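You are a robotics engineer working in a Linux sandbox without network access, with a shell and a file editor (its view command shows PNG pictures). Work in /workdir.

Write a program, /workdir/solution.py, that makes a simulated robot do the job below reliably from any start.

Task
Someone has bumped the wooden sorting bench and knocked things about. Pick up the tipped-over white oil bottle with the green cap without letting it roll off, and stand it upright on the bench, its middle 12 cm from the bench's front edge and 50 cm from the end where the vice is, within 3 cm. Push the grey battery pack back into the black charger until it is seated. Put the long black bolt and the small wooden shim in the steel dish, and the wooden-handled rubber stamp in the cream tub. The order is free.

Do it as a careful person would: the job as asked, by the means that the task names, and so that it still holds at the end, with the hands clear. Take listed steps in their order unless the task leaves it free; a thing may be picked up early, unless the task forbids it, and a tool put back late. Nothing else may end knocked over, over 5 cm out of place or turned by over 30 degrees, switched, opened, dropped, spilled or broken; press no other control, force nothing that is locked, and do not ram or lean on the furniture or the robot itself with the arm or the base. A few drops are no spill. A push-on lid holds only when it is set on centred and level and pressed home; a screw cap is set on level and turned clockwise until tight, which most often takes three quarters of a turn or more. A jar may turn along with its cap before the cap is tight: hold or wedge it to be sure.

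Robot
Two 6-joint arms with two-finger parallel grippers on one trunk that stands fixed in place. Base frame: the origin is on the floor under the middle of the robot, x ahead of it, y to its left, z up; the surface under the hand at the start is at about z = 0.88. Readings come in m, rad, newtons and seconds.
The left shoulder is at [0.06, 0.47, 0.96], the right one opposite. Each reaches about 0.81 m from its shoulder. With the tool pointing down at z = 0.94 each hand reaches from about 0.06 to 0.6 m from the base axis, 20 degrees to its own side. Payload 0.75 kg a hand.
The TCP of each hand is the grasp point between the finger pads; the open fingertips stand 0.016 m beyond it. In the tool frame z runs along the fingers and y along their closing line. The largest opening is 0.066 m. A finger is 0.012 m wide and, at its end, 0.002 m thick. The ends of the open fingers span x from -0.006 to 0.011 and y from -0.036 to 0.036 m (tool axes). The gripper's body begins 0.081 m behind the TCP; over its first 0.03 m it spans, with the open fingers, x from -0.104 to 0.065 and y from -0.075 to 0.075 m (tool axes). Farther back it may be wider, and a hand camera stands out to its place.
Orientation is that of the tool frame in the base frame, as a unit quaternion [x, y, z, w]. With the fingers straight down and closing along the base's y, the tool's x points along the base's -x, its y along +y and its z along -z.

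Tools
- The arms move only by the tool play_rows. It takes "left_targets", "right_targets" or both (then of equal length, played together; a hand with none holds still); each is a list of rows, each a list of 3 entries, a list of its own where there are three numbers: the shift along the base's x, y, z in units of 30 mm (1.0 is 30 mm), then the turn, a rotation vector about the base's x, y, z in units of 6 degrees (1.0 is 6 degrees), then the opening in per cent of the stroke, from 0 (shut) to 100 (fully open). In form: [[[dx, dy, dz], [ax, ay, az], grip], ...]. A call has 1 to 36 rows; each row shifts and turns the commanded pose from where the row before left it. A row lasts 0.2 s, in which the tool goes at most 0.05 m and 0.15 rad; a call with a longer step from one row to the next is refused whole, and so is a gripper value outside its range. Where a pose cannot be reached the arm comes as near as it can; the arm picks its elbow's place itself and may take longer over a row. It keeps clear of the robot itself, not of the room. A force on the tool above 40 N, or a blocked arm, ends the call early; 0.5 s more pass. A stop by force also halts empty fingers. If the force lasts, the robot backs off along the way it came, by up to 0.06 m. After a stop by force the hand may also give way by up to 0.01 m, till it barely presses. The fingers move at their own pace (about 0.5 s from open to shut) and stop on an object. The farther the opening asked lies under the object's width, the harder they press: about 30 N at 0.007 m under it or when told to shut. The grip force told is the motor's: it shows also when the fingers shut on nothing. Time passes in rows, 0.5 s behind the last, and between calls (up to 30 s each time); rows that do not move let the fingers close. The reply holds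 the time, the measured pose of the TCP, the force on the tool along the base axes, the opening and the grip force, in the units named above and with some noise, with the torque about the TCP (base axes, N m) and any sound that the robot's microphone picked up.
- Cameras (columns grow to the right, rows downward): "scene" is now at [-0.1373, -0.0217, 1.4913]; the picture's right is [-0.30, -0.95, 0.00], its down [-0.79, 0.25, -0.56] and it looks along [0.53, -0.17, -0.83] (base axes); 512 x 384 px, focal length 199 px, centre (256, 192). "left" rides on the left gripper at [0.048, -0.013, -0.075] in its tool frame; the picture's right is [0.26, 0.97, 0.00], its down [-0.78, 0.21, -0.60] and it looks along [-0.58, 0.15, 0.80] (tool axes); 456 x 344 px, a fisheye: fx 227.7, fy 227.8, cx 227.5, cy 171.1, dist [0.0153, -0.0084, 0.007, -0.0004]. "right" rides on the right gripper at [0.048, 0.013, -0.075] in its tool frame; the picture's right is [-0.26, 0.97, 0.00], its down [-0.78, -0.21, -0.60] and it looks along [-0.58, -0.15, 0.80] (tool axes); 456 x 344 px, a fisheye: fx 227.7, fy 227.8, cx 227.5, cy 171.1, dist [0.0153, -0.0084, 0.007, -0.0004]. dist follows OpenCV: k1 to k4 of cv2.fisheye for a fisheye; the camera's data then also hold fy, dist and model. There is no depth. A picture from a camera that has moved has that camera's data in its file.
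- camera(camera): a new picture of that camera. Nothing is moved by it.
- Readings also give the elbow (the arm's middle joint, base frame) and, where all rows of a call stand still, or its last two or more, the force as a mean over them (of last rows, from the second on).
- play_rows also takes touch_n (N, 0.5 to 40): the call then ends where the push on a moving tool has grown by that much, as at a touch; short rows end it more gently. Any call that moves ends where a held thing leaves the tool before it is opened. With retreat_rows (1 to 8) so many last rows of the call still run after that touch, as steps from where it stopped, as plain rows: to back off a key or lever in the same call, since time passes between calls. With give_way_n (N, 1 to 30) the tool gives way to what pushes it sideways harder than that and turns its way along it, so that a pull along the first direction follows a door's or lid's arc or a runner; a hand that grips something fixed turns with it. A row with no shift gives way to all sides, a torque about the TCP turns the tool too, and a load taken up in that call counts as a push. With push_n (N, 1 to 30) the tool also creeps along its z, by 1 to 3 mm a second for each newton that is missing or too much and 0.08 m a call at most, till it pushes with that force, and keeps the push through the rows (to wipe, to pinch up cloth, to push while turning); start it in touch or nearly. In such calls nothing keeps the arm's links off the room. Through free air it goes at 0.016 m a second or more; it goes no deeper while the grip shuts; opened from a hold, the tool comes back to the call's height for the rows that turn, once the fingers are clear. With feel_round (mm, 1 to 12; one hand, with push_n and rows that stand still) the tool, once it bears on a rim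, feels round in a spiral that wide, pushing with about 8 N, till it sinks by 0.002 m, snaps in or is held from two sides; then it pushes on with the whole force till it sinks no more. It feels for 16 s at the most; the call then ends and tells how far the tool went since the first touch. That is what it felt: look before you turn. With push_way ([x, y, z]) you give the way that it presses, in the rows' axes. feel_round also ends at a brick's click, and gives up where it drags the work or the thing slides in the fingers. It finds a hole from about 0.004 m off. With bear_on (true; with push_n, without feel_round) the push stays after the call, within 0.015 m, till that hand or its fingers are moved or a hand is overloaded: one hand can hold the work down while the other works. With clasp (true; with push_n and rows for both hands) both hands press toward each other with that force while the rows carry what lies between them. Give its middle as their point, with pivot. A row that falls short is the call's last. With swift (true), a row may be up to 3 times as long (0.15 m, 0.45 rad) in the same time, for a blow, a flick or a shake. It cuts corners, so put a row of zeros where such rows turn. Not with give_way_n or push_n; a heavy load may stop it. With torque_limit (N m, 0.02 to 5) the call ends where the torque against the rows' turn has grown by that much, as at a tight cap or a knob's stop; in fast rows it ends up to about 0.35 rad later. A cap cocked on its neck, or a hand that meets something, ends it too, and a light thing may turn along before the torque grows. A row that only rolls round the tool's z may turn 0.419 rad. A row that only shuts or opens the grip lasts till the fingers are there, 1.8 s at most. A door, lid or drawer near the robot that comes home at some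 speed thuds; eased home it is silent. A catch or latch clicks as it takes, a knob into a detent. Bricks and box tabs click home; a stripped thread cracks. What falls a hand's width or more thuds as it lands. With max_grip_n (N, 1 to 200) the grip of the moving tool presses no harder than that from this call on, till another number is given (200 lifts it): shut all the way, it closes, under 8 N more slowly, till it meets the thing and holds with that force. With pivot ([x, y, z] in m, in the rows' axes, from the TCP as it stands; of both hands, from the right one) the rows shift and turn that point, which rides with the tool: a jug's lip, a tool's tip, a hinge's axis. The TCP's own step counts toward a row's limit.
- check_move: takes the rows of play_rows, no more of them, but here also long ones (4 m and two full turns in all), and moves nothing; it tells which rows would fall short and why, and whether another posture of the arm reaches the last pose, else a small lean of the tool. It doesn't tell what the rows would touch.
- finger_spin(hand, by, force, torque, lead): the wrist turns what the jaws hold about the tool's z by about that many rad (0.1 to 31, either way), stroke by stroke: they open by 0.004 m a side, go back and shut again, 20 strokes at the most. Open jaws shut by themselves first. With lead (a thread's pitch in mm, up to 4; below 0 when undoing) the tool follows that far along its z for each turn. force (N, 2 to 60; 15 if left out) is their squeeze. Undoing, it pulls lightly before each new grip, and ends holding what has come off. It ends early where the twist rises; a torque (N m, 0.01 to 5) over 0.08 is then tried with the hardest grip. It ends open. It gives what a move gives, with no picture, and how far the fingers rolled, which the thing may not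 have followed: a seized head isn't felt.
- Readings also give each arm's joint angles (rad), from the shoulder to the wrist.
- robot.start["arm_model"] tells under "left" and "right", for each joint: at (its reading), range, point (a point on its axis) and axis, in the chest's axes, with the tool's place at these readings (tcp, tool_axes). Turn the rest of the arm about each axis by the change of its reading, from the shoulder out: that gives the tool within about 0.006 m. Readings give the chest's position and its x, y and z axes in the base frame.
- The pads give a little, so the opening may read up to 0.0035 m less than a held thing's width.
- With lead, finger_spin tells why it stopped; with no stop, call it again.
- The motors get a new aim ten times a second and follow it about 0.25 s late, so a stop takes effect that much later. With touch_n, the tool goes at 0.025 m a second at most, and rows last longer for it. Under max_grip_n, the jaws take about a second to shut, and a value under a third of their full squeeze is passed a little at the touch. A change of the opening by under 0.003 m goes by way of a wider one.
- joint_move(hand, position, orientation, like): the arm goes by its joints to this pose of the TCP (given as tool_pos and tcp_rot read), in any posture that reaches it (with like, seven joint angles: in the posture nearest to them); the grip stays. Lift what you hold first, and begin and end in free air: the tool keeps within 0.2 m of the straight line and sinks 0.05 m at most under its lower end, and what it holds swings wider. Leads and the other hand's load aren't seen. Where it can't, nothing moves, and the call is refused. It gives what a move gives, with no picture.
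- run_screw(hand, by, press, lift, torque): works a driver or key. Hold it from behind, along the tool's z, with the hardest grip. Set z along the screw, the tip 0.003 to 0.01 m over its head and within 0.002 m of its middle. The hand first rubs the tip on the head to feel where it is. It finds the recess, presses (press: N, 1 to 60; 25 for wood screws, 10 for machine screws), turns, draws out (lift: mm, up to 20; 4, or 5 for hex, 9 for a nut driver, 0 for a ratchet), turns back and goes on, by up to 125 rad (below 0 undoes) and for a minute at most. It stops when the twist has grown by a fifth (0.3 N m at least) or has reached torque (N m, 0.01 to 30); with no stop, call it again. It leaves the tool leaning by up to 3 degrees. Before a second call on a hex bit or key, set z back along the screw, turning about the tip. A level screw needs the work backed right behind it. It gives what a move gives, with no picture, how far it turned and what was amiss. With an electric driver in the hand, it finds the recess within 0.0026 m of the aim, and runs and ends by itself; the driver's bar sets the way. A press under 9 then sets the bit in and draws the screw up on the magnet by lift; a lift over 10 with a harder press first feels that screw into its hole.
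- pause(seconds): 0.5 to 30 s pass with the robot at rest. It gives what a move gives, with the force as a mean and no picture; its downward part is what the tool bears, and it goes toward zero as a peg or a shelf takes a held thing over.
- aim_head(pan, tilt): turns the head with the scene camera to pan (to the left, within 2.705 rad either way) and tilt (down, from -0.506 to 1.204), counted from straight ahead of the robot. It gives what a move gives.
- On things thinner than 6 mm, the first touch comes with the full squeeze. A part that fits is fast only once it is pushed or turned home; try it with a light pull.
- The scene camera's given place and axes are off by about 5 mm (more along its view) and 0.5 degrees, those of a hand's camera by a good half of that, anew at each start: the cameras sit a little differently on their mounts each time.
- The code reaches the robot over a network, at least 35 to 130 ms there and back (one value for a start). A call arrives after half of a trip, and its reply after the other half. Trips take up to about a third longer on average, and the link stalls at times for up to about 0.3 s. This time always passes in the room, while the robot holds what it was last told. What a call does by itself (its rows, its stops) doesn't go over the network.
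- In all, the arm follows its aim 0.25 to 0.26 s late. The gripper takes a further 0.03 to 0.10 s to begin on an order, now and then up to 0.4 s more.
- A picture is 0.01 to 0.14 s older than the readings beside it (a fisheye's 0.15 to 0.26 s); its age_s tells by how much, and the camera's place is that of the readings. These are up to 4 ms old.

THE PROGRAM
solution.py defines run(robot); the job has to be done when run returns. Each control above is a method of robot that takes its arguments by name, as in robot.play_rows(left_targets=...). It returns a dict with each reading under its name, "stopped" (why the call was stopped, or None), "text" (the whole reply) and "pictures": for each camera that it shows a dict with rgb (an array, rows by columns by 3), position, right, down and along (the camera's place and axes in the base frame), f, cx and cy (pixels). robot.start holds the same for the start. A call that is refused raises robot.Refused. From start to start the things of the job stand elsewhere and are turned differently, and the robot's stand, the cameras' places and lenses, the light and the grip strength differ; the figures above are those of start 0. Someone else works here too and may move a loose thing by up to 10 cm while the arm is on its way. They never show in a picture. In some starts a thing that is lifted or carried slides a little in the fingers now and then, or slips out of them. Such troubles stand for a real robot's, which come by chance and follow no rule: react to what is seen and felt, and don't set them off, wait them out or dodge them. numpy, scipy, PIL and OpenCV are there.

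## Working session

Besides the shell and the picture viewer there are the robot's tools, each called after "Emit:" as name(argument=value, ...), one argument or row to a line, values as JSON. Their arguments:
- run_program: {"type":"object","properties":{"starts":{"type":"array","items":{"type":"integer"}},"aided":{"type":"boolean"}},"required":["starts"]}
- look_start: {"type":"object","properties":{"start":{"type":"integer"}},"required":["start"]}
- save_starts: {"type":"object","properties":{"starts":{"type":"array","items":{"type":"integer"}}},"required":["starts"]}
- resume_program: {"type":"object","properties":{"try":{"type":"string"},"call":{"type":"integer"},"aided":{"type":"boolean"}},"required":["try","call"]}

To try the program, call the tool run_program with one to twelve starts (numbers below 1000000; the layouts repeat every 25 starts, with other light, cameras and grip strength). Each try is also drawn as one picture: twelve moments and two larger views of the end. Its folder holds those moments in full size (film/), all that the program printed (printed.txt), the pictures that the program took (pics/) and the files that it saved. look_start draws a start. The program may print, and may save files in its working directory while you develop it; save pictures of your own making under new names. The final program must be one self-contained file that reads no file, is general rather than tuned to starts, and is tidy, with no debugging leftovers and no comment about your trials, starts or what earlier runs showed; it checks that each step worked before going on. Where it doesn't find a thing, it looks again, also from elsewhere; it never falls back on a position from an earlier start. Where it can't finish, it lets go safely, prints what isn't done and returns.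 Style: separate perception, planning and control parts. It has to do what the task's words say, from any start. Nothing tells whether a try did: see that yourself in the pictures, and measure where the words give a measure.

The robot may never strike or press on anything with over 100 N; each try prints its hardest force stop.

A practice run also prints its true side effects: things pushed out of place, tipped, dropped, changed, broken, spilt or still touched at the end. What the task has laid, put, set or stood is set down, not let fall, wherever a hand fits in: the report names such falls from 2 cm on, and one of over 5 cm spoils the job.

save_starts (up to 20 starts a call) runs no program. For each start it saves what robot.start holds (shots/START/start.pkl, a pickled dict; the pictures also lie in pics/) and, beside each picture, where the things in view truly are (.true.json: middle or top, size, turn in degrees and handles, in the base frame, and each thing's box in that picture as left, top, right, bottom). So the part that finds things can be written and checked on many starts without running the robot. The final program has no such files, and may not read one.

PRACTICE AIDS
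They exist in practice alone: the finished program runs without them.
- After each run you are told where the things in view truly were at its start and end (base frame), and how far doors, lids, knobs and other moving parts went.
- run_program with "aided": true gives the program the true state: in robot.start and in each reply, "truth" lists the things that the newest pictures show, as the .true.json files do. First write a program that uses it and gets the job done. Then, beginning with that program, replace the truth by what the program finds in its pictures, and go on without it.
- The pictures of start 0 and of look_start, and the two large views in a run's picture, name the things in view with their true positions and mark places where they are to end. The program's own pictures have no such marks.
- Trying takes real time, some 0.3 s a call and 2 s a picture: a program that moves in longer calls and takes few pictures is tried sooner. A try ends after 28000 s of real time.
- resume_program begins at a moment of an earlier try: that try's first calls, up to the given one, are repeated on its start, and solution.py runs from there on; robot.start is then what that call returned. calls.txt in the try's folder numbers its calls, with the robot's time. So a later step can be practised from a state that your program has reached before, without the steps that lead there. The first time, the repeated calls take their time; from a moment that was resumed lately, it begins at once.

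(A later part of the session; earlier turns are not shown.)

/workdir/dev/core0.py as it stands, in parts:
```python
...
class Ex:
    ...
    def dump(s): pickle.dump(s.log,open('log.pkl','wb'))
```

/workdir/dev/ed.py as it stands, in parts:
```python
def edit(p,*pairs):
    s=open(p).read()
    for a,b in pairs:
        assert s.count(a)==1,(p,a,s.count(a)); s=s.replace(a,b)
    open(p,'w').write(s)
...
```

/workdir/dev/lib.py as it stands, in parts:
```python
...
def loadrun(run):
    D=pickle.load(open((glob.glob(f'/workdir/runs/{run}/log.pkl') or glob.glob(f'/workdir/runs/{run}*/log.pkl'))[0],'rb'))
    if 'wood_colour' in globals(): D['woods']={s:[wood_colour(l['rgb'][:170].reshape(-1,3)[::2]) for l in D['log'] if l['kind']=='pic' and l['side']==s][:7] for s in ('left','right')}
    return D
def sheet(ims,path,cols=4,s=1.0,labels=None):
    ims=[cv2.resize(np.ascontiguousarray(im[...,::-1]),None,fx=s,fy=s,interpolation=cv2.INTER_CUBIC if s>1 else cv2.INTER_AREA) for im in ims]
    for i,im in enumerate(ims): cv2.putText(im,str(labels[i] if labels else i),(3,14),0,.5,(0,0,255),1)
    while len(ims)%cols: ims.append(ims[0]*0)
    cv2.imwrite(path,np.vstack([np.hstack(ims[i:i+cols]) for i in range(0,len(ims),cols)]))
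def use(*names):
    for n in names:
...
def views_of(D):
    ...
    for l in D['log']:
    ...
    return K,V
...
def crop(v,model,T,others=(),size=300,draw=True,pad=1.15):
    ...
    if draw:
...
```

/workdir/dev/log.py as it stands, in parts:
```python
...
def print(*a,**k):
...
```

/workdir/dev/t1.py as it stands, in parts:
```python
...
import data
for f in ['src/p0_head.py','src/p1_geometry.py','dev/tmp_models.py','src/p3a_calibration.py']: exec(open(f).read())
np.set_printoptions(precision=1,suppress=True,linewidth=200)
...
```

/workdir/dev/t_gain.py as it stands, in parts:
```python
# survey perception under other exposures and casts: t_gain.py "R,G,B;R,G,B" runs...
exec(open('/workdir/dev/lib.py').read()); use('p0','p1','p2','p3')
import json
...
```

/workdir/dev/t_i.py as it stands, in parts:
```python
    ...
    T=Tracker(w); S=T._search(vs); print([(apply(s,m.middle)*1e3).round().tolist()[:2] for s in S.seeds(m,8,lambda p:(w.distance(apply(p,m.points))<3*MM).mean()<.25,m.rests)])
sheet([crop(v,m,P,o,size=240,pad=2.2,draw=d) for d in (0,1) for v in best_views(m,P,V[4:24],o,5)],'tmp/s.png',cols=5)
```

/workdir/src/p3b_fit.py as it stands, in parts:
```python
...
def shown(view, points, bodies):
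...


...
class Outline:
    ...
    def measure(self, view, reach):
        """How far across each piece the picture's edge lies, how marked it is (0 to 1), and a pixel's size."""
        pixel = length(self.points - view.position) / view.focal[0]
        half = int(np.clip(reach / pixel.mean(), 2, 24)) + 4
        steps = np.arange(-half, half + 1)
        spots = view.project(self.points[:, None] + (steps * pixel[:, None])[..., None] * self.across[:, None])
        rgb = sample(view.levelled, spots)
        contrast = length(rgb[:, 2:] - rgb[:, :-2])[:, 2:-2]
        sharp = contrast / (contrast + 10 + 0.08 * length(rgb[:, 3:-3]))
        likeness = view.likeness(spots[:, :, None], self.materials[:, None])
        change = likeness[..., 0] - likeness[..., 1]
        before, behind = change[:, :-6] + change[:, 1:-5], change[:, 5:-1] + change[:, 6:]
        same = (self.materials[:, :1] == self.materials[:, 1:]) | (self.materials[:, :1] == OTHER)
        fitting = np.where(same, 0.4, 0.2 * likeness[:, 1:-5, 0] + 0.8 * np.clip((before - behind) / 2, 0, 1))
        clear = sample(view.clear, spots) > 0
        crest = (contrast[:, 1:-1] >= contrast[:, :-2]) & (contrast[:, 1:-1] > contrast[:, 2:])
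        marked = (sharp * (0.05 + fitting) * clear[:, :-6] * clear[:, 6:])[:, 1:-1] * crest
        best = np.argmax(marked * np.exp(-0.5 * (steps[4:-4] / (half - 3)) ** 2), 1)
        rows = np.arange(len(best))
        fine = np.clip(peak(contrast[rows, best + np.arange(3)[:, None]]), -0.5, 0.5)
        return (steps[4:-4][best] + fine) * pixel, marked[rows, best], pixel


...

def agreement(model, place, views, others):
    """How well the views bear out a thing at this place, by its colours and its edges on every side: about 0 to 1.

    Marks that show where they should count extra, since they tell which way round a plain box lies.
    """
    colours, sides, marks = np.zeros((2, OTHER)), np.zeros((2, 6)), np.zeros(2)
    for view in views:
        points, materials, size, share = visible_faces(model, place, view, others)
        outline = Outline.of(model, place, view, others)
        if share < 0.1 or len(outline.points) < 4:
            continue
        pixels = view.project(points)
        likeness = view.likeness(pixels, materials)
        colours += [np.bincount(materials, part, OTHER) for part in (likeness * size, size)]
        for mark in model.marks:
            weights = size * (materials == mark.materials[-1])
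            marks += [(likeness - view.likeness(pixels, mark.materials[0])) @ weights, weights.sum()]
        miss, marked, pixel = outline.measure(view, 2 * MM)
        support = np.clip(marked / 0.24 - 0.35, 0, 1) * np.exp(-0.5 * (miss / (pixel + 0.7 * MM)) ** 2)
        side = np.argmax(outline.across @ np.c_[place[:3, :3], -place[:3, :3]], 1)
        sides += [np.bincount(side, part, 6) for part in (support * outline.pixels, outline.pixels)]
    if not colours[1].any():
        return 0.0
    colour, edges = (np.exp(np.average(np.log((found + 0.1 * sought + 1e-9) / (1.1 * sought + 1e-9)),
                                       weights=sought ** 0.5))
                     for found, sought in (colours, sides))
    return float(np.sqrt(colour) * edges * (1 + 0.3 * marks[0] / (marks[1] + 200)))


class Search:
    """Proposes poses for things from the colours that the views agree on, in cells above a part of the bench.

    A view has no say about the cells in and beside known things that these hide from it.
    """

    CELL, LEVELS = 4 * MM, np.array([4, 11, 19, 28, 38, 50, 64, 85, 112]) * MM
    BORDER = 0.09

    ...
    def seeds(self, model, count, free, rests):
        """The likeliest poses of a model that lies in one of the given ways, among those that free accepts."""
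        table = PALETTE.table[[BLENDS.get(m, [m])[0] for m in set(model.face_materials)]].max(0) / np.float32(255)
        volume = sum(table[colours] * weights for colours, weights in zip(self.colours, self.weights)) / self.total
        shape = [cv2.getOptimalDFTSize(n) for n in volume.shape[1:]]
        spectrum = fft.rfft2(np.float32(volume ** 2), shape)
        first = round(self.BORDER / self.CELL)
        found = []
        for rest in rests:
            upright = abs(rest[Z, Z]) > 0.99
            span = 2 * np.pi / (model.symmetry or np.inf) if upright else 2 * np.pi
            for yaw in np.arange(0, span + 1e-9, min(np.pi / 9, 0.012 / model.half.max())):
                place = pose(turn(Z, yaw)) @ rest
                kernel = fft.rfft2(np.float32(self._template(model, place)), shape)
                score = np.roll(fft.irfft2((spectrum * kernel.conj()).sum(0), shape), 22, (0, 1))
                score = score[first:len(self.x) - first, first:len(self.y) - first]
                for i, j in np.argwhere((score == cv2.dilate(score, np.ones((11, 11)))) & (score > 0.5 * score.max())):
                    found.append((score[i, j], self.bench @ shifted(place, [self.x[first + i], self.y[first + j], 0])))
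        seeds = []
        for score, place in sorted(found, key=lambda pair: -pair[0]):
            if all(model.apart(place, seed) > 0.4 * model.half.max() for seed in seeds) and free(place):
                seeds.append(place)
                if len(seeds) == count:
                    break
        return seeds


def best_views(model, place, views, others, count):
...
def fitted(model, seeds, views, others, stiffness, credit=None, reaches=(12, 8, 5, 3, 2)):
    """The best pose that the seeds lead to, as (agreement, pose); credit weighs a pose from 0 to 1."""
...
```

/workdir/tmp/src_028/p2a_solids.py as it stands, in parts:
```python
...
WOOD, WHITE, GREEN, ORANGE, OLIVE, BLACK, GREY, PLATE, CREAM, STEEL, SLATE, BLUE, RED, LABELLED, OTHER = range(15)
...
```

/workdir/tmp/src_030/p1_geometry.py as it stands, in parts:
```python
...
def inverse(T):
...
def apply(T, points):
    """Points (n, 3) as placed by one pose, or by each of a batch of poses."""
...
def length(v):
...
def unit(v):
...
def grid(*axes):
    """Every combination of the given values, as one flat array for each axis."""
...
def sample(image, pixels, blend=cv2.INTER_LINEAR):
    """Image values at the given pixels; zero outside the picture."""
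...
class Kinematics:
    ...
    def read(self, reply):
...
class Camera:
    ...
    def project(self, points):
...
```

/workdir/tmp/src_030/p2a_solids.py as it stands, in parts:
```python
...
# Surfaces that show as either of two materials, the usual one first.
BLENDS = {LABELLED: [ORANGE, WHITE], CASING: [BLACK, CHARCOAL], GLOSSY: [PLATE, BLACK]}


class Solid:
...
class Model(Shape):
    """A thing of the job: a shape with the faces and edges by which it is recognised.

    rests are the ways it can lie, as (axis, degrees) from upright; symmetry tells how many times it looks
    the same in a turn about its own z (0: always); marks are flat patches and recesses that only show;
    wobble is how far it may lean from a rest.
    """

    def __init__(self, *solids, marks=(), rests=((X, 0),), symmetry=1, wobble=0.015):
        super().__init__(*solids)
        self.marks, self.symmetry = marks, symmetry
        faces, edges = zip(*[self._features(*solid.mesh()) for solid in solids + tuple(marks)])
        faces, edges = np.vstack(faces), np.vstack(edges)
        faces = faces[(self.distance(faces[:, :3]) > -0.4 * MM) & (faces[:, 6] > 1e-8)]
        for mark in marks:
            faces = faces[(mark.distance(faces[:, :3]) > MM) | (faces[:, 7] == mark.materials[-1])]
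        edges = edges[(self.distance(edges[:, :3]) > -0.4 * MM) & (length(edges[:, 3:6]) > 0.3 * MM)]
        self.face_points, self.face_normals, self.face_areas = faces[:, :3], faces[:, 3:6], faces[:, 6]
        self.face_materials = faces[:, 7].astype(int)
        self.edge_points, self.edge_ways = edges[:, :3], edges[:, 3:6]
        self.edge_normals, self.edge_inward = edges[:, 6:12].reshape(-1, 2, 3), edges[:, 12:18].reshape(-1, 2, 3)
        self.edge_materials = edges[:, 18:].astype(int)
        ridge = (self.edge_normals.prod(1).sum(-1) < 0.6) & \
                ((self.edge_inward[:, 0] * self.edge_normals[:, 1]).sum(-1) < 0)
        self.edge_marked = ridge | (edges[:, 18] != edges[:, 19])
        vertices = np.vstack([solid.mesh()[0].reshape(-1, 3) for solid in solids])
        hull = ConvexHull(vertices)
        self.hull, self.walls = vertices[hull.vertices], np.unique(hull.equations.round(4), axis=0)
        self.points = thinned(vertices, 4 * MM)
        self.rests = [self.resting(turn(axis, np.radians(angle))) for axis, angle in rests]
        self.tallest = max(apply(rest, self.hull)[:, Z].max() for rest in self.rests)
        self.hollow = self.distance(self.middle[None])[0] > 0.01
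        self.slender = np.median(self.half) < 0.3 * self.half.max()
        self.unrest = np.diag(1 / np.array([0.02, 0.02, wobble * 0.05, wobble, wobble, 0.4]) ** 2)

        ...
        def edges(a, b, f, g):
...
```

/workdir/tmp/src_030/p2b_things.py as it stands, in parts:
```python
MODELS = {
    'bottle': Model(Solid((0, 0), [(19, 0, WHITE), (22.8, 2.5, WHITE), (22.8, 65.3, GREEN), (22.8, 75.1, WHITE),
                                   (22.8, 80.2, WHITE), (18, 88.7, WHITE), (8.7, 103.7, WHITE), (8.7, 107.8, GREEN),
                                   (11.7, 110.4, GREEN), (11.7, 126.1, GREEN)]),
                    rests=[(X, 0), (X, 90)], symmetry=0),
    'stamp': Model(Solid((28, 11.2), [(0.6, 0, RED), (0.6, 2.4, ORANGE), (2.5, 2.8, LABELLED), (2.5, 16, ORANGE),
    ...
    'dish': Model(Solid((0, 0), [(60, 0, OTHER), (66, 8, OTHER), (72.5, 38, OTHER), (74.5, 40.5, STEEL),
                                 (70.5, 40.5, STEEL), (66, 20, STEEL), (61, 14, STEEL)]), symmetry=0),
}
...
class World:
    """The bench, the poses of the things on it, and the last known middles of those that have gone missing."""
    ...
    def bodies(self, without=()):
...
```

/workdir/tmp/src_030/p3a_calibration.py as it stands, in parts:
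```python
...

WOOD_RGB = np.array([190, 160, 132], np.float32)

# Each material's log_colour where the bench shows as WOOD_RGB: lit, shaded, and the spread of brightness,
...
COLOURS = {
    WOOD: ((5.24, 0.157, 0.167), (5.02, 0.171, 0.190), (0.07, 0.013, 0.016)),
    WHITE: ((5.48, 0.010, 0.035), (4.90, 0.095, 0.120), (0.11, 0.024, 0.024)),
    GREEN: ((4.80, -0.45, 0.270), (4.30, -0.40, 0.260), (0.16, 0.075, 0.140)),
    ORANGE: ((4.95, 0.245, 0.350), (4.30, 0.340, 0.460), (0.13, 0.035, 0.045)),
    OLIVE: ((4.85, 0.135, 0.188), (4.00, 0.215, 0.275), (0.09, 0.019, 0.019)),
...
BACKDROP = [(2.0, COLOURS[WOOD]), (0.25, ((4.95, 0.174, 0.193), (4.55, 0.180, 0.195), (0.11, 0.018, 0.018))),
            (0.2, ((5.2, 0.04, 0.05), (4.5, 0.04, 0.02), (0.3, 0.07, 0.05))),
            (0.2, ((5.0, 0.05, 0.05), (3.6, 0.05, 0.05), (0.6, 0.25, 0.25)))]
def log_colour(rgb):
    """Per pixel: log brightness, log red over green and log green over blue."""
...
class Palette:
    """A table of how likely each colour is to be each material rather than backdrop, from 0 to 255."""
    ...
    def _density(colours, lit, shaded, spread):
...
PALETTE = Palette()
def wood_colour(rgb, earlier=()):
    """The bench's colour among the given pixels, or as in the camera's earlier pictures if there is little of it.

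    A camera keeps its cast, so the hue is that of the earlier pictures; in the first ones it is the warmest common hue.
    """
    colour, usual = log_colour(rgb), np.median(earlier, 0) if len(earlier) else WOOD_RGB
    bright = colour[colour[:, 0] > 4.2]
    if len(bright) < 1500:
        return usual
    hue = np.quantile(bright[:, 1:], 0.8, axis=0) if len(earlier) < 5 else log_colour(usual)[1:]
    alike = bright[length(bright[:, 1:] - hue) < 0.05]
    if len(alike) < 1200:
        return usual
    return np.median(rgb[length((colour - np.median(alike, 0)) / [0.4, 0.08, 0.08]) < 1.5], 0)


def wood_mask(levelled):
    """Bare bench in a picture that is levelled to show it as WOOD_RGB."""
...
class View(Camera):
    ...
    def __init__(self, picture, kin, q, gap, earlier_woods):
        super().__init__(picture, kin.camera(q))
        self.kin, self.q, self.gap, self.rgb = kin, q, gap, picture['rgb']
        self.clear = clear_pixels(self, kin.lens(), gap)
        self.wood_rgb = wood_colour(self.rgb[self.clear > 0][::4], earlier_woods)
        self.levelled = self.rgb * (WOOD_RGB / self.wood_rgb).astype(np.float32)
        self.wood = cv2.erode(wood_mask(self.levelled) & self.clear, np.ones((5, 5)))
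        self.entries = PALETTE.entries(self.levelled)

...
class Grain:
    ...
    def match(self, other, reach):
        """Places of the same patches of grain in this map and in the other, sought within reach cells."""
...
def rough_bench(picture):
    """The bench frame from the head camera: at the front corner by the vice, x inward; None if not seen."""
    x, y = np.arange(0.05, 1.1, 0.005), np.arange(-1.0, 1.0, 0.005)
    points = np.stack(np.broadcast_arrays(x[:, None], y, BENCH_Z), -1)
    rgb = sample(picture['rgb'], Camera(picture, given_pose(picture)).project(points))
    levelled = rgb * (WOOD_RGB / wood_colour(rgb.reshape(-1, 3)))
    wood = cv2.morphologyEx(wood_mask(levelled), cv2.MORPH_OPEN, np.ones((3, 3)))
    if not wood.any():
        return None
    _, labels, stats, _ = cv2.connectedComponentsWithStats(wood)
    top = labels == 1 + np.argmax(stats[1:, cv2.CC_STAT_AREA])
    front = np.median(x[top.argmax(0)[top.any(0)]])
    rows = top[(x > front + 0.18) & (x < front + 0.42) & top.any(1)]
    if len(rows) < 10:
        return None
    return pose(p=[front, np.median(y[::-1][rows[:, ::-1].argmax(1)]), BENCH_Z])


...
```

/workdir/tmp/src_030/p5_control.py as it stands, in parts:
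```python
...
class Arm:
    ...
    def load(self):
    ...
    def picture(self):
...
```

```bash
cd /workdir; cat > tmp/e.py <<'EOF'
exec(open('dev/ed.py').read())
edit('src/p3a_calibration.py',
('''WOOD_RGB = np.array([190, 160, 132], np.float32)
''','''WOOD_RGB, WHITE_RGB = np.array([[190, 160, 132], [235, 233, 225]], np.float32)
BURNT_OUT = 251
'''),
('''    A camera keeps its cast, so the hue is that of the earlier pictures; in the first ones it is the warmest common hue.
    """
''','''    A camera keeps its cast, so the hue is that of the earlier pictures; in the first ones it is the warmest common hue.
    Pixels that are burnt out in red tell only the brightness.
    """
'''),
('''    bright = colour[colour[:, 0] > 4.2]
''','''    sound = rgb.max(-1) < BURNT_OUT
    bright = colour[sound & (colour[:, 0] > 4.2)]
'''),
('''    if len(alike) < 1200:
        return usual
    return np.median(rgb[length((colour - np.median(alike, 0)) / [0.4, 0.08, 0.08]) < 1.5], 0)
''','''    if len(alike) < (600 if sound.mean() < 0.8 else 1200):
        return usual
    off = (colour - np.median(alike, 0)) / [0.4, 0.08, 0.08]
    wood = np.median(rgb[sound & (length(off) < 1.5)], 0)
    burnt = ~sound & (np.abs(off[:, 2]) < 0.6)
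    return wood * np.median(rgb[burnt | sound & (length(off) < 1.5), 2]) / wood[2]


def level(rgb, wood):
    """A picture as it would be with the bench showing as WOOD_RGB.

    Burnt-out channels are filled in: to white if all are, else to the warm grey or brown that the others suggest.
    """
    levelled, burnt = rgb * (WOOD_RGB / wood).astype(np.float32), rgb >= BURNT_OUT
    brightness = np.maximum((levelled / WHITE_RGB).max(-1, keepdims=True), burnt.all(-1, keepdims=True))
    levelled = np.where(burnt, brightness * WHITE_RGB, levelled)
    red, green, blue = np.moveaxis(levelled, -1, 0)
    levelled[..., 0] = np.maximum(red, burnt[..., 0] * green * (green / (blue + 1)) ** 0.9)
    return levelled
'''),
('''self.levelled = self.rgb * (WOOD_RGB / self.wood_rgb).astype(np.float32)''','''self.levelled = level(self.rgb, self.wood_rgb)'''),
('''    levelled = rgb * (WOOD_RGB / wood_colour(rgb.reshape(-1, 3)))
    wood = cv2.morphologyEx(wood_mask(levelled), cv2.MORPH_OPEN, np.ones((3, 3)))
''','''    wood = wood_mask(level(rgb, wood_colour(rgb.reshape(-1, 3))))
    wood = cv2.morphologyEx(wood, cv2.MORPH_OPEN, np.ones((3, 3)))
'''))
edit('src/p2a_solids.py',
('''BLENDS = {LABELLED: [ORANGE, WHITE], CASING: [BLACK, CHARCOAL], GLOSSY: [PLATE, BLACK]}
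''','''BLENDS = {LABELLED: [ORANGE, WHITE], CASING: [BLACK, CHARCOAL], GLOSSY: [PLATE, BLACK]}
USUAL = np.array([BLENDS.get(material, [material])[0] for material in range(OTHER + 1)])
'''),
('''ridge | (edges[:, 18] != edges[:, 19])''','''ridge | (np.ptp(USUAL[self.edge_materials], axis=1) > 0)'''))
edit('src/p3b_fit.py',
('''PALETTE.table[[BLENDS.get(m, [m])[0] for m in set(model.face_materials)]]''','''PALETTE.table[np.unique(USUAL[model.face_materials])]'''),
('''        same = (self.materials[:, :1] == self.materials[:, 1:]) | (self.materials[:, :1] == OTHER)
''','''        same = (np.ptp(USUAL[self.materials], axis=1, keepdims=True) == 0) | (self.materials[:, :1] == OTHER)
'''))
EOF
python3 tmp/e.py; (timeout 570 python3 dev/t_gain.py "=;290,240,190;265,240,215;105,88,72" 031_start400 031_start407 > tmp/g1.txt 2>&1 & timeout 570 python3 dev/t_gain.py "=;290,240,190;265,240,215" 031_start405 030_start304 > tmp/g2.txt 2>&1; wait); cat tmp/g1.txt tmp/g2.txt
```

```text
031_start400 =            [173. 138. 108.]  bolt 0.83 dish 0.52 shim 0.58 stam 0.57 tub 0.67 batt 0.69 char 0.97 bott 0.74
031_start400 290,240,190  [275. 221. 174.]  bolt 0.81 dish 0.52 shim 0.67 stam 0.52 tub 0.61 batt 0.68 char 0.95 bott 0.71
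031_start400 265,240,215  [254. 226. 203.]  bolt 0.81 dish 0.52 shim 0.68 stam 0.56 tub 0.69 batt 0.66 char 0.93 bott 0.69
031_start400 105,88,72    [102.  85.  69.]  bolt 0.83 dish 0.49 shim 0.55 stam 0.56 tub 0.67 batt 0.70 char 0.94 bott 0.74
031_start407 =            [155. 127. 100.]  bolt 0.84 dish 0.56 shim 0.68 stam 0.61 tub 0.71 batt 0.70 char 1.02 bott 0.75
031_start407 290,240,190  [272. 220. 175.]  bolt 0.83 dish 0.58 shim 0.59 stam 0.61 tub 0.64 batt 0.67 char 1.01 bott 0.73
031_start407 265,240,215  [255. 226. 199.]  bolt 0.83 dish 0.58 shim 0.69 stam 0.62 tub 0.71 batt 0.65 char 0.99 bott 0.74
031_start407 105,88,72    [103.  86.  69.]  bolt 0.84 dish 0.55 shim 0.57 stam 0.61 tub 0.69 batt 0.69 char 0.99 bott 0.76
031_start405 =            [270. 215. 156.]  bolt 0.81 dish 0.60 shim 0.77 stam 0.62 tub 0.70 batt 0.73 char 1.04 bott 0.74
031_start405 290,240,190  [276. 227. 178.]  bolt 0.80 dish 0.61 shim 0.63 stam 0.62 tub 0.68 batt 0.72 char 1.02 bott 0.72
031_start405 265,240,215  [248. 227. 204.]  bolt 0.81 dish 0.60 shim 0.54 stam 0.62 tub 0.65 batt 0.71 char 1.00 bott 0.69
030_start304 =            [143. 124.  99.]  bolt 0.84 dish 0.59 shim 0.68 stam 0.65 tub 0.69 batt 0.69 char 0.80 bott 0.77
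030_start304 290,240,190  [265. 218. 171.]  bolt 0.83 dish 0.60 shim 0.77 stam 0.64 tub 0.53 batt 0.64 char 0.80 bott 0.75
030_start304 265,240,215  [239. 215. 204.]  bolt 0.83 dish 0.58 shim 0.80 stam 0.64 tub 0.66 batt 0.64 char 0.79 bott 0.76
```

```bash
cd /workdir; diff <(grep -A4 "'stamp'" tmp/src_027/p2b_things.py) <(grep -A4 "'stamp'" src/p2b_things.py); cat > dev/t_break.py <<'EOF'
exec(open('/workdir/dev/lib.py').read()); use('p0','p1','p2','p3')
src=open('src/p3b_fit.py').read(); a=src.index('def agreement'); b=src.index('class Search')
exec(src[a:b].replace('def agreement','def parts').replace("    return float(np.sqrt(colour)","    return colours,sides,colour,edges\n    float(np.sqrt(colour)"))
ims=[];labels=[]
for run in sys.argv[2:]:
    D=loadrun(run); D['log']=[l for l in D['log'] if l['kind']=='pic'][:21]; K,V=views_of(D); w=World(D['bench']); w.poses=V[20].log['poses']; V=V[:20]
    for n in sys.argv[1].split(','):
        if n not in w.poses: continue
        m=MODELS[n]; o=w.bodies([n]); sc,P=fitted(m,[w.poses[n]],V,o,m.unrest); B=best_views(m,P,V,o,7); c,s,col,ed=parts(m,P,B,o)
        print(run,n,'%.2f colour %.2f edges %.2f'%(sc,col,ed),{int(k):(round(float(c[0,k]/c[1,k]),2),int(c[1,k])) for k in np.flatnonzero(c[1])},(s[0]/(s[1]+1e-9)).round(2),s[1].astype(int))
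        for v in B[:2]: ims.append(crop(v,m,P,o,size=300)); labels.append('%s %.2f'%(n,agreement(m,P,[v],o)))
sheet(ims,'tmp/s.png',4,labels=labels)
EOF
python3 dev/t_break.py stamp,shim,dish 031_start400 031_start407
```

```text
1c1,2
<     'stamp': Model(Solid((28, 11.2), [(2.5, 0, ORANGE), (2.5, 16, ORANGE), (1, 17.5, ORANGE)]),
---
>     'stamp': Model(Solid((28, 11.2), [(0.6, 0, RED), (0.6, 2.4, ORANGE), (2.5, 2.8, LABELLED), (2.5, 16, ORANGE),
>                                       (1, 17.5, ORANGE)]),
5d5
<     'shim': Model(Solid((58.4, 5.4), [(0.5, 0, OLIVE), (0.5, 19.6, OLIVE)]), rests=[(X, 0), (X, 90)], symmetry=2),
031_start400 stamp 0.56 colour 0.77 edges 0.63 {3: (0.94, 5988), 13: (0.0, 42), 14: (0.7, 584)} [0.52 0.62 0.82 0.59 0.69 0.34] [138 414  47 144 346  74]
031_start400 shim 0.58 colour 0.57 edges 0.77 {4: (0.53, 6823)} [0.76 0.73 0.43 0.71 0.8  0.  ] [ 91 644   6  82 806   0]
031_start400 dish 0.50 colour 0.91 edges 0.53 {10: (0.9, 22209)} [0.13 0.55 0.51 0.67 0.45 0.66] [269 428 808 644 438 574]
031_start407 stamp 0.61 colour 0.78 edges 0.69 {3: (0.95, 6230), 13: (0.0, 66), 14: (0.79, 802)} [0.61 0.65 0.93 0.76 0.76 0.34] [131 392  78 136 367  84]
031_start407 shim 0.68 colour 0.68 edges 0.82 {4: (0.65, 7389)} [0.73 0.79 0.81 0.79 0.85 0.83] [ 70 619 153  88 582  58]
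031_start407 dish 0.57 colour 0.95 edges 0.59 {10: (0.94, 38722)} [0.22 0.56 0.68 0.64 0.55 0.66] [341 556 713 837 546 599]
```

View /workdir/tmp/s.png

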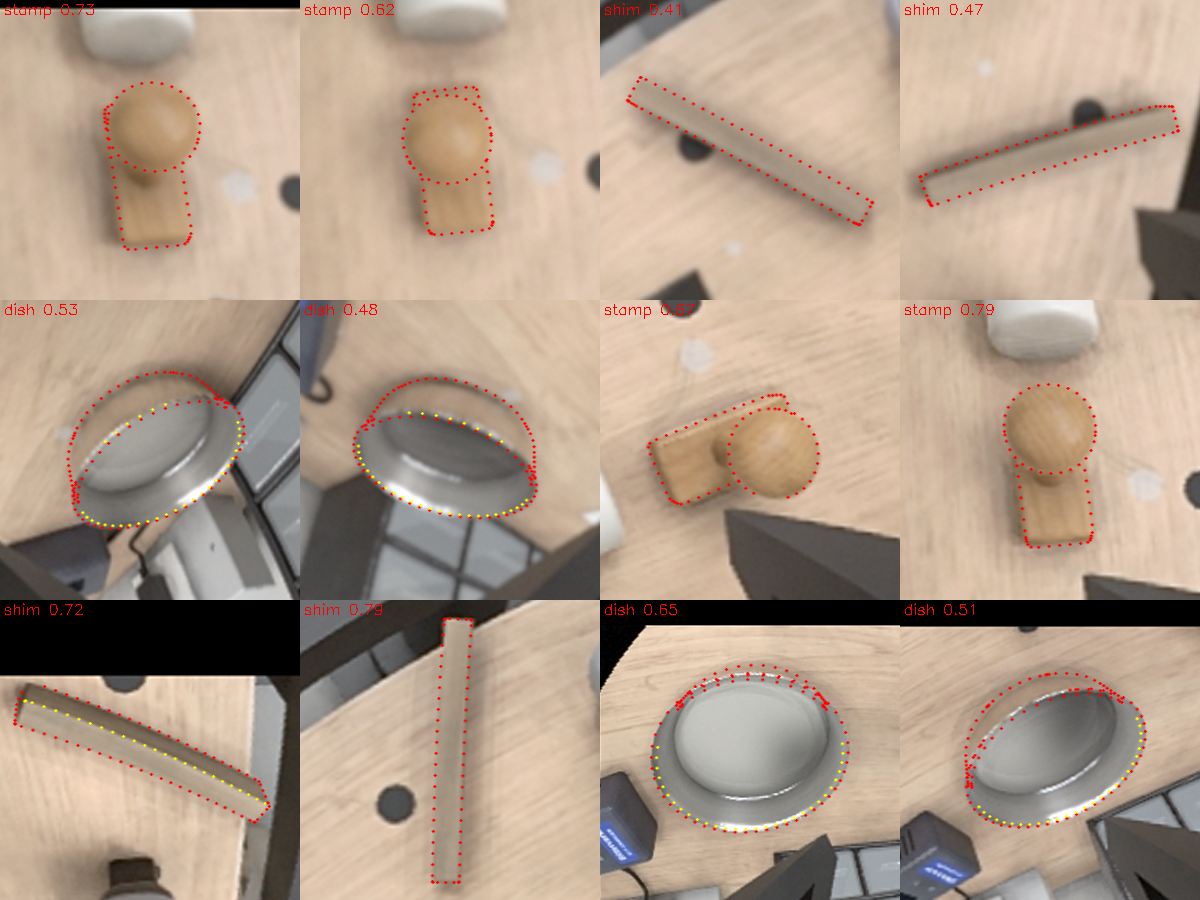

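```bash
cd /workdir; grep -n underside src/*.py | cut -c1-140; python3 - <<'EOF'
import glob,re,numpy as np,collections
C=collections.defaultdict(list); S=collections.defaultdict(list); Wt=collections.defaultdict(list)
for f in sorted(glob.glob('runs/02[4-9]*/trace.txt')+glob.glob('runs/03*/trace.txt')):
    for l in open(f):
        m=re.match(r'   confirm (.*) ([\d.]+) mm score ([\d.]+)',l)
        if m: C[m[1]].append(float(m[3]))
        elif re.match(r'   confirm .* LOST',l): print(f,l.strip())
        if l.startswith('   search'):
            for k,v in eval(l[l.index('{'):]).items():
                if v: S[k].append(v[1])
        if l.startswith('   look'):
            for n,s in re.findall(r'(\w+) [\d.]+ \(([\d.]+)\)',l): Wt[n].append(float(s))
            for n in re.findall(r'(\w+) unchanged',l): Wt[n].append(0)
for T,t in((C,'confirm'),(S,'search'),(Wt,'watch')):
    for k,v in T.items(): v=np.array(v); print(t,k,len(v),'zero',(v==0).sum(),np.quantile(v[v>0],[0,.02,.1,.5]).round(2))
EOF
```

```text
src/p2a_solids.py:26:    def __init__(self, core, profile, at=(0, 0), underside=None):
src/p2a_solids.py:29:        self.materials = [profile[0][2] if underside is None else underside] + [p[2] for p in profile]
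runs/026_start224/trace.txt confirm shim LOST
runs/029_start305/trace.txt confirm bolt LOST
confirm dish 113 zero 0 [0.45 0.47 0.5  0.55]
confirm bolt 109 zero 0 [0.41 0.58 0.69 0.84]
confirm shim 105 zero 0 [0.45 0.48 0.54 0.72]
confirm tub 57 zero 0 [0.49 0.51 0.62 0.7 ]
confirm stamp 120 zero 0 [0.49 0.51 0.54 0.66]
confirm battery 119 zero 0 [0.52 0.6  0.68 0.75]
confirm charger 69 zero 0 [0.61 0.65 0.72 0.87]
confirm bottle 106 zero 0 [0.64 0.69 0.72 0.8 ]
confirm loaded charger 15 zero 0 [0.48 0.52 0.63 0.69]
search bolt 60 zero 0 [0.34 0.46 0.74 0.83]
search dish 59 zero 0 [0.46 0.47 0.5  0.56]
search shim 59 zero 0 [0.42 0.44 0.53 0.71]
search stamp 65 zero 0 [0.48 0.5  0.54 0.6 ]
search tub 54 zero 0 [0.63 0.65 0.66 0.71]
search battery 60 zero 0 [0.6  0.63 0.63 0.68]
search charger 56 zero 0 [0.49 0.64 0.74 0.83]
search bottle 66 zero 0 [0.65 0.67 0.72 0.76]
search loaded charger 8 zero 0 [0.63 0.63 0.64 0.65]
watch bolt 170 zero 17 [0.18 0.26 0.51 0.8 ]
watch dish 100 zero 1 [0.47 0.49 0.55 0.66]
watch shim 112 zero 1 [0.44 0.48 0.55 0.71]
watch stamp 147 zero 2 [0.21 0.44 0.58 0.73]
watch tub 76 zero 29 [0.49 0.51 0.58 0.72]
watch battery 143 zero 0 [0.13 0.55 0.64 0.76]
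watch charger 151 zero 1 [0.5  0.6  0.69 0.85]
watch bottle 118 zero 0 [0.56 0.61 0.72 0.82]
```

```bash
cd /workdir; cat > tmp/e.py <<'EOF'
exec(open('dev/ed.py').read())
edit('src/p2a_solids.py',
('''    wobble is how far it may lean from a rest.
''','''    wobble is how far it may lean from a rest; faint is how many times less than others it stands out in a picture.
'''),
('''symmetry=1, wobble=0.015):''','''symmetry=1, wobble=0.015, faint=1.0):'''),
('''        self.marks, self.symmetry = marks, symmetry
''','''        self.marks, self.symmetry, self.faint = marks, symmetry, faint
'''))
edit('src/p2b_things.py',
('''[(0.6, 0, RED), (0.6, 2.4, ORANGE), (2.5, 2.8, LABELLED), (2.5, 16, ORANGE),
                                      (1, 17.5, ORANGE)]),''','''[(0.6, 0, OTHER), (0.6, 2.4, ORANGE), (2.5, 2.8, LABELLED), (2.5, 16, ORANGE),
                                      (1, 17.5, ORANGE)], underside=RED),'''),
('''(0.5, 19.6, OLIVE)]), rests=[(X, 0), (X, 90)], symmetry=2),''','''(0.5, 19.6, OLIVE)]),
                  rests=[(X, 0), (X, 90)], symmetry=2, faint=1.15),'''),
('''(61, 14, STEEL)]), symmetry=0),''','''(61, 14, STEEL)]), symmetry=0, faint=1.25),'''))
edit('src/p3b_fit.py',
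('''    return float(np.sqrt(colour) * edges * (1 + 0.3 * marks[0] / (marks[1] + 200)))''','''    return float(model.faint * np.sqrt(colour) * edges * (1 + 0.3 * marks[0] / (marks[1] + 200)))'''))
EOF
python3 tmp/e.py; sed -i 's/"    return float(np.sqrt(colour)","    return colours,sides,colour,edges\\n    float(np.sqrt(colour)"/"    return float(model.faint","    return colours,sides,colour,edges\\n    float(model.faint"/' dev/t_break.py; python3 dev/t_break.py stamp 031_start400 031_start407; (timeout 550 python3 dev/t_fp.py dish,shim,stamp 031_start400 031_start404 031_start406 030_start315 > tmp/fp1.txt 2>&1 & timeout 550 python3 dev/t_fp.py shim,dish,stamp 031_start401 031_start405 031_start403 030_start331 > tmp/fp2.txt 2>&1; wait); cat tmp/fp1.txt tmp/fp2.txt
```

```text
031_start400 stamp 0.67 colour 0.88 edges 0.71 {3: (0.94, 5907), 14: (0.68, 583)} [0.53 0.67 0.82 0.62 0.7  0.91] [139 412  47 141 346  74]
031_start407 stamp 0.78 colour 0.92 edges 0.81 {3: (0.96, 6176), 14: (0.81, 793)} [0.81 0.71 0.91 0.78 0.78 0.92] [129 392  80 135 366  84]
031_start400  dish true 0.62 ent 1.00 false [0.   0.   0.   0.33 0.  ]  shim true 0.67 ent 1.00 false [0.18 0.   0.   0.19 0.  ]  stamp true 0.67 ent 1.00 false [0.19 0.   0.   0.26 0.  ]
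031_start404  shim true 0.47 ent 1.00 false [0.15 0.   0.   0.16 0.22]  stamp true 0.72 ent 1.00 false [0.21 0.   0.   0.   0.  ]
031_start406  dish true 0.73 ent 1.00 false [0.   0.   0.   0.35 0.  ]  shim true 0.87 ent 1.00 false [0.17 0.   0.26 0.25 0.  ]  stamp true 0.75 ent 1.00 false [0.   0.   0.   0.17 0.  ]
030_start315  dish true 0.72 ent 1.00 false [0.   0.   0.   0.28 0.  ]  shim true 0.89 ent 1.00 false [0.19 0.   0.   0.2  0.  ]  stamp true 0.70 ent 1.00 false [0.1  0.   0.   0.16 0.  ]
031_start401  shim true 0.86 ent 1.00 false [0.17 0.   0.   0.14 0.  ]  dish true 0.69 ent 1.00 false [0.   0.   0.   0.31 0.  ]  stamp true 0.70 ent 1.00 false [0.11 0.   0.   0.   0.  ]
031_start405  shim true 0.90 ent 1.00 false [0.23 0.   0.   0.22 0.  ]  dish true 0.74 ent 1.00 false [0.   0.   0.   0.35 0.  ]  stamp true 0.68 ent 1.00 false [0.   0.   0.   0.27 0.  ]
031_start403  shim true 0.95 ent 1.00 false [0.38 0.   0.   0.17 0.  ]  dish true 0.68 ent 1.00 false [0.  0.  0.  0.3 0. ]  stamp true 0.76 ent 1.00 false [0.   0.   0.   0.17 0.  ]
030_start331  shim true 1.00 ent 1.00 false [0.42 0.   0.   0.26 0.  ]  dish true 0.69 ent 1.00 false [0.   0.   0.   0.32 0.  ]  stamp true 0.75 ent 1.00 false [0.11 0.   0.   0.2  0.  ]
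```

```bash
cd /workdir; cp tmp/s_shim.png tmp/fp_shim.png; python3 dev/t_break.py shim 031_start404 031_start400 030_start304 026_start260; python3 - <<'EOF'
import cv2,numpy as np
a=cv2.imread('tmp/s.png'); b=cv2.imread('tmp/fp_shim.png'); print(a.shape,b.shape); cv2.imwrite('tmp/s.png',np.vstack([a,b[:, :a.shape[1]]]))
EOF
```

```text
031_start404 shim 0.47 colour 0.49 edges 0.58 {4: (0.44, 6066)} [0.35 0.53 0.52 0.59 0.59 0.89] [ 60 539  31  55 705   0]
031_start400 shim 0.67 colour 0.57 edges 0.77 {4: (0.53, 6823)} [0.76 0.73 0.43 0.71 0.8  0.  ] [ 91 644   6  82 806   0]
030_start304 shim 0.78 colour 0.66 edges 0.84 {4: (0.63, 5165)} [0.65 0.85 0.68 0.9  0.86 0.  ] [ 60 561  23  57 646   0]
026_start260 shim 0.61 colour 0.58 edges 0.70 {4: (0.53, 7401)} [0.5  0.77 0.91 0.5  0.6  0.  ] [ 87 660 147  56 708   0]
(600, 1200, 3) (200, 1200, 3)
```

View /workdir/tmp/s.png

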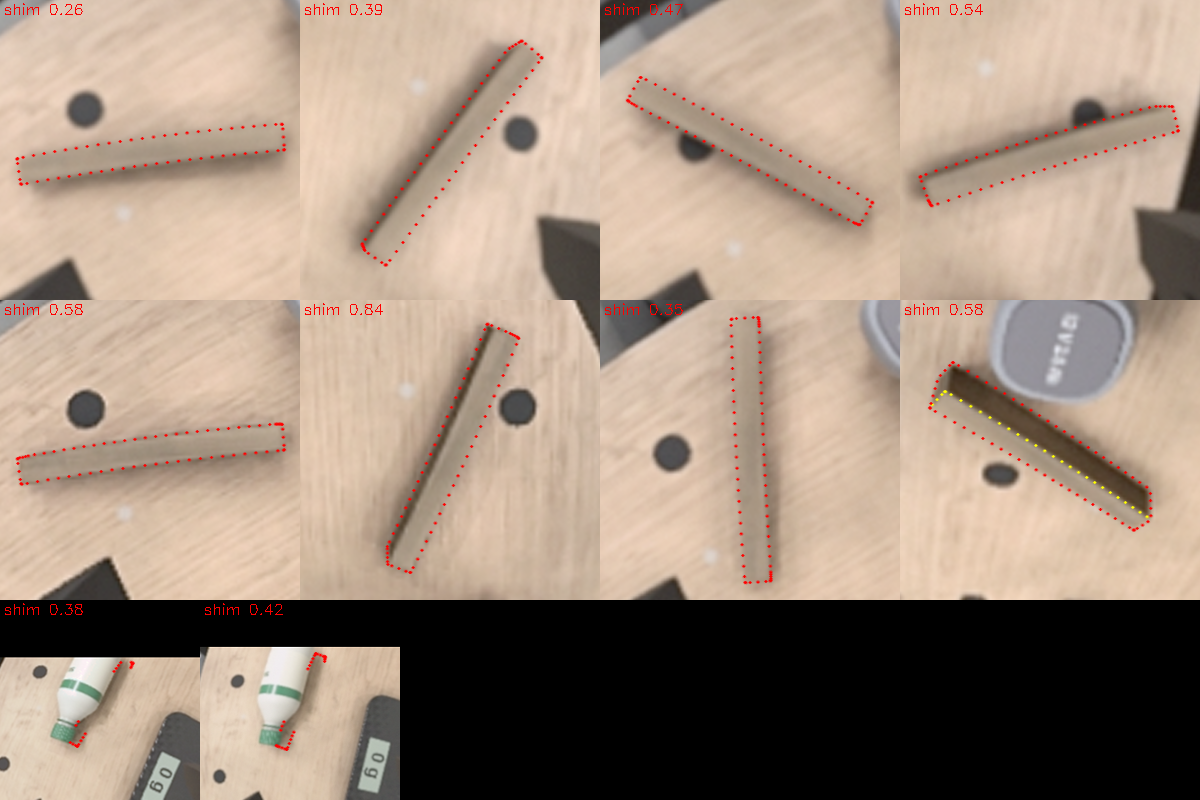

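```bash
cd /workdir; cat > dev/t_shimcol.py <<'EOF'
exec(open('/workdir/dev/lib.py').read()); use('p0','p1','p2','p3')
out=[]
for run in sys.argv[2:]:
    run=os.path.basename(run)
    D=loadrun(run); D['log']=[l for l in D['log'] if l['kind']=='pic'][:21]; K,V=views_of(D); w=World(D['bench']); w.poses=V[20].log['poses']; V=V[:20]
    if 'shim' not in w.poses: continue
    m=MODELS['shim']; o=w.bodies(['shim']); P=w.poses['shim']
    for v in best_views(m,P,V,o,5):
        lc=log_colour(cv2.GaussianBlur(v.levelled,(0,0),.7))
        x,y=grid(np.linspace(-.05,.05,21),[-.002,0,.002]); top=apply(P,np.c_[x,y,np.full(len(x),.0196)]); top=top[shown(v,top,o)]
        x,y=grid(np.linspace(-.06,.06,21),[-.02,-.015,-.011,-.008,.008,.011,.015,.02]); sh=apply(P,np.c_[x,y,np.zeros(len(x))]); sh=sh[shown(v,sh,w.bodies())]
        side=np.sign(apply(inverse(P),v.position)[1]); x,z=grid(np.linspace(-.05,.05,21),[.008,.012]); sd=apply(P,np.c_[x,np.full(len(x),.0059*side),z])
        oblique=abs(unit(apply(inverse(P),v.position))[1])>.45
        out.append((run,sample(lc,v.project(top)),sample(lc,v.project(sh)),sample(lc,v.project(sd)) if oblique else np.zeros((0,3))))
pickle.dump(out,open(sys.argv[1],'wb'))
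EOF
python3 dev/t_shimcol.py tmp/sc1.pkl runs/02[456]* & python3 dev/t_shimcol.py tmp/sc2.pkl runs/029* runs/03*; wait; python3 - <<'EOF'
exec(open('/workdir/dev/lib.py').read()); use('p0','p1','p2','p3')
np.set_printoptions(precision=3)
O=pickle.load(open('tmp/sc1.pkl','rb'))+pickle.load(open('tmp/sc2.pkl','rb'))
for k,n in((1,'top'),(2,'beside'),(3,'side')):
    A=np.vstack([o[k] for o in O]); print(n,len(A),'\n',np.quantile(A,[.02,.16,.5,.84,.98],axis=0).T)
A=np.vstack([o[2] for o in O])
for lo in np.arange(4.5,5.3,.1):
    B=A[(A[:,0]>lo)&(A[:,0]<lo+.1)]; print('beside %.1f'%lo,len(B),B.mean(0),B.std(0))
A=np.vstack([o[1] for o in O])
for lo in np.arange(4.6,5.1,.1):
    B=A[(A[:,0]>lo)&(A[:,0]<lo+.1)]; print('top %.1f'%lo,len(B),B.mean(0),B.std(0))
R={}
for o in O: R.setdefault(o[0],[]).append(o[1])
def lik(c): return PALETTE.table[OLIVE][np.ravel_multi_index(np.round((c-PALETTE.LOW)/PALETTE.STEP).astype(int).T,PALETTE.SIZE,'clip')]/255
rows=sorted((lik(np.vstack(v)).mean(),r,np.vstack(v).mean(0)) for r,v in R.items())
for r in rows[:8]+rows[-3:]: print('%.2f'%r[0],r[1],r[2])
EOF
```

```text
top 14144 
 [[4.717 4.791 4.856 4.921 4.992]
 [0.117 0.125 0.135 0.144 0.155]
 [0.158 0.17  0.182 0.196 0.211]]
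beside 27796 
 [[4.261 4.757 5.016 5.149 5.254]
 [0.088 0.155 0.172 0.188 0.208]
 [0.087 0.157 0.181 0.198 0.228]]
side 2772 
 [[3.681 3.889 4.147 4.352 4.528]
 [0.153 0.177 0.206 0.249 0.29 ]
 [0.181 0.209 0.251 0.316 0.367]]
beside 4.5 788 [4.552 0.185 0.194] [0.028 0.025 0.029]
beside 4.6 1173 [4.653 0.18  0.188] [0.029 0.027 0.029]
beside 4.7 1665 [4.753 0.18  0.185] [0.029 0.026 0.027]
beside 4.8 2914 [4.856 0.174 0.181] [0.029 0.031 0.03 ]
beside 4.9 4736 [4.954 0.17  0.179] [0.029 0.027 0.028]
beside 5.0 6951 [5.052 0.167 0.177] [0.029 0.018 0.021]
beside 5.1 6041 [5.144 0.163 0.169] [0.028 0.016 0.02 ]
beside 5.2 1784 [5.235 0.155 0.155] [0.025 0.023 0.025]
top 4.6 92 [4.671 0.135 0.183] [0.026 0.011 0.011]
top 4.7 2557 [4.768 0.133 0.183] [0.024 0.009 0.013]
top 4.8 7910 [4.851 0.136 0.182] [0.028 0.009 0.013]
top 4.9 3297 [4.935 0.134 0.181] [0.025 0.01  0.012]
top 5.0 216 [5.022 0.129 0.176] [0.019 0.008 0.011]
0.53 024_start212 [4.901 0.138 0.176]
0.55 031_start407 [4.891 0.137 0.174]
0.56 025_start216 [4.894 0.137 0.172]
0.57 024_start229 [4.901 0.137 0.176]
0.58 031_start404 [4.89  0.139 0.176]
0.59 031_start400 [4.866 0.141 0.176]
0.59 025_start221 [4.852 0.142 0.174]
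0.60 029_start303 [4.852 0.142 0.176]
0.92 024_start211 [4.846 0.133 0.2  ]
0.93 026_start1001 [4.825 0.13  0.202]
0.95 029_start302 [4.861 0.124 0.197]
```

```bash
cd /workdir; cat > tmp/c.py <<'EOF'
exec(open('/workdir/dev/lib.py').read()); use('p0','p1','p2','p3')
O=pickle.load(open('tmp/sc1.pkl','rb'))+pickle.load(open('tmp/sc2.pkl','rb'))
R={};B={};Sd={}
for o in O: R.setdefault(o[0],[]).append(o[1]); B.setdefault(o[0],[]).append(o[2]); Sd.setdefault(o[0],[]).append(o[3])
def lik(c,parts):
    c=np.float32(c); back=sum(s*Palette._density(c,*k) for s,k in BACKDROP)
    return np.max([1/(1+back/Palette._density(c,*p)) for p in parts],0)
old=COLOURS[OLIVE]
for name,parts in [('old',[old]),('tight line',[((4.88,.134,.181),(4.0,.215,.27),(.08,.013,.016))]),('tight line2',[((4.88,.133,.180),(4.0,.215,.27),(.07,.011,.014))]),
   ('blend',[old,((4.90,.134,.182),(4.82,.136,.183),(.06,.010,.015))]),('blend2',[old,((4.90,.132,.182),(4.82,.134,.183),(.06,.009,.012))]),('blend3',[old,((4.90,.132,.183),(4.82,.134,.184),(.05,.008,.010))])]:
    t=np.array([lik(np.vstack(v),parts).mean() for v in R.values()]); b=np.array([lik(np.vstack(v),parts).mean() for v in B.values()])
    sh=np.array([lik(np.vstack(v)[np.abs(np.vstack(v)[:,0]-4.85)<.15],parts).mean() for v in B.values()])
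    s=lik(np.vstack(sum(Sd.values(),[])),parts).mean()
    print(name.ljust(12),'top',np.quantile(t,[0,.1,.5]).round(2),'beside',np.quantile(b,[.5,1]).round(2),'shadow',np.quantile(sh,[.5,.9,1]).round(2),'diff',np.quantile(t-sh,[0,.1,.5]).round(2),'side %.2f'%s)
EOF
python3 tmp/c.py
```

```text
old          top [0.53 0.59 0.78] beside [0.04 0.25] shadow [0.06 0.14 0.19] diff [0.49 0.55 0.72] side 0.87
tight line   top [0.65 0.71 0.84] beside [0.05 0.27] shadow [0.06 0.14 0.2 ] diff [0.62 0.66 0.76] side 0.84
tight line2  top [0.65 0.72 0.84] beside [0.04 0.25] shadow [0.04 0.11 0.17] diff [0.63 0.68 0.78] side 0.81
blend        top [0.86 0.89 0.95] beside [0.07 0.28] shadow [0.12 0.21 0.33] diff [0.65 0.76 0.81] side 0.87
blend2       top [0.84 0.85 0.95] beside [0.05 0.27] shadow [0.07 0.19 0.27] diff [0.71 0.78 0.84] side 0.87
blend3       top [0.79 0.82 0.93] beside [0.05 0.27] shadow [0.07 0.18 0.25] diff [0.72 0.76 0.83] side 0.87
```

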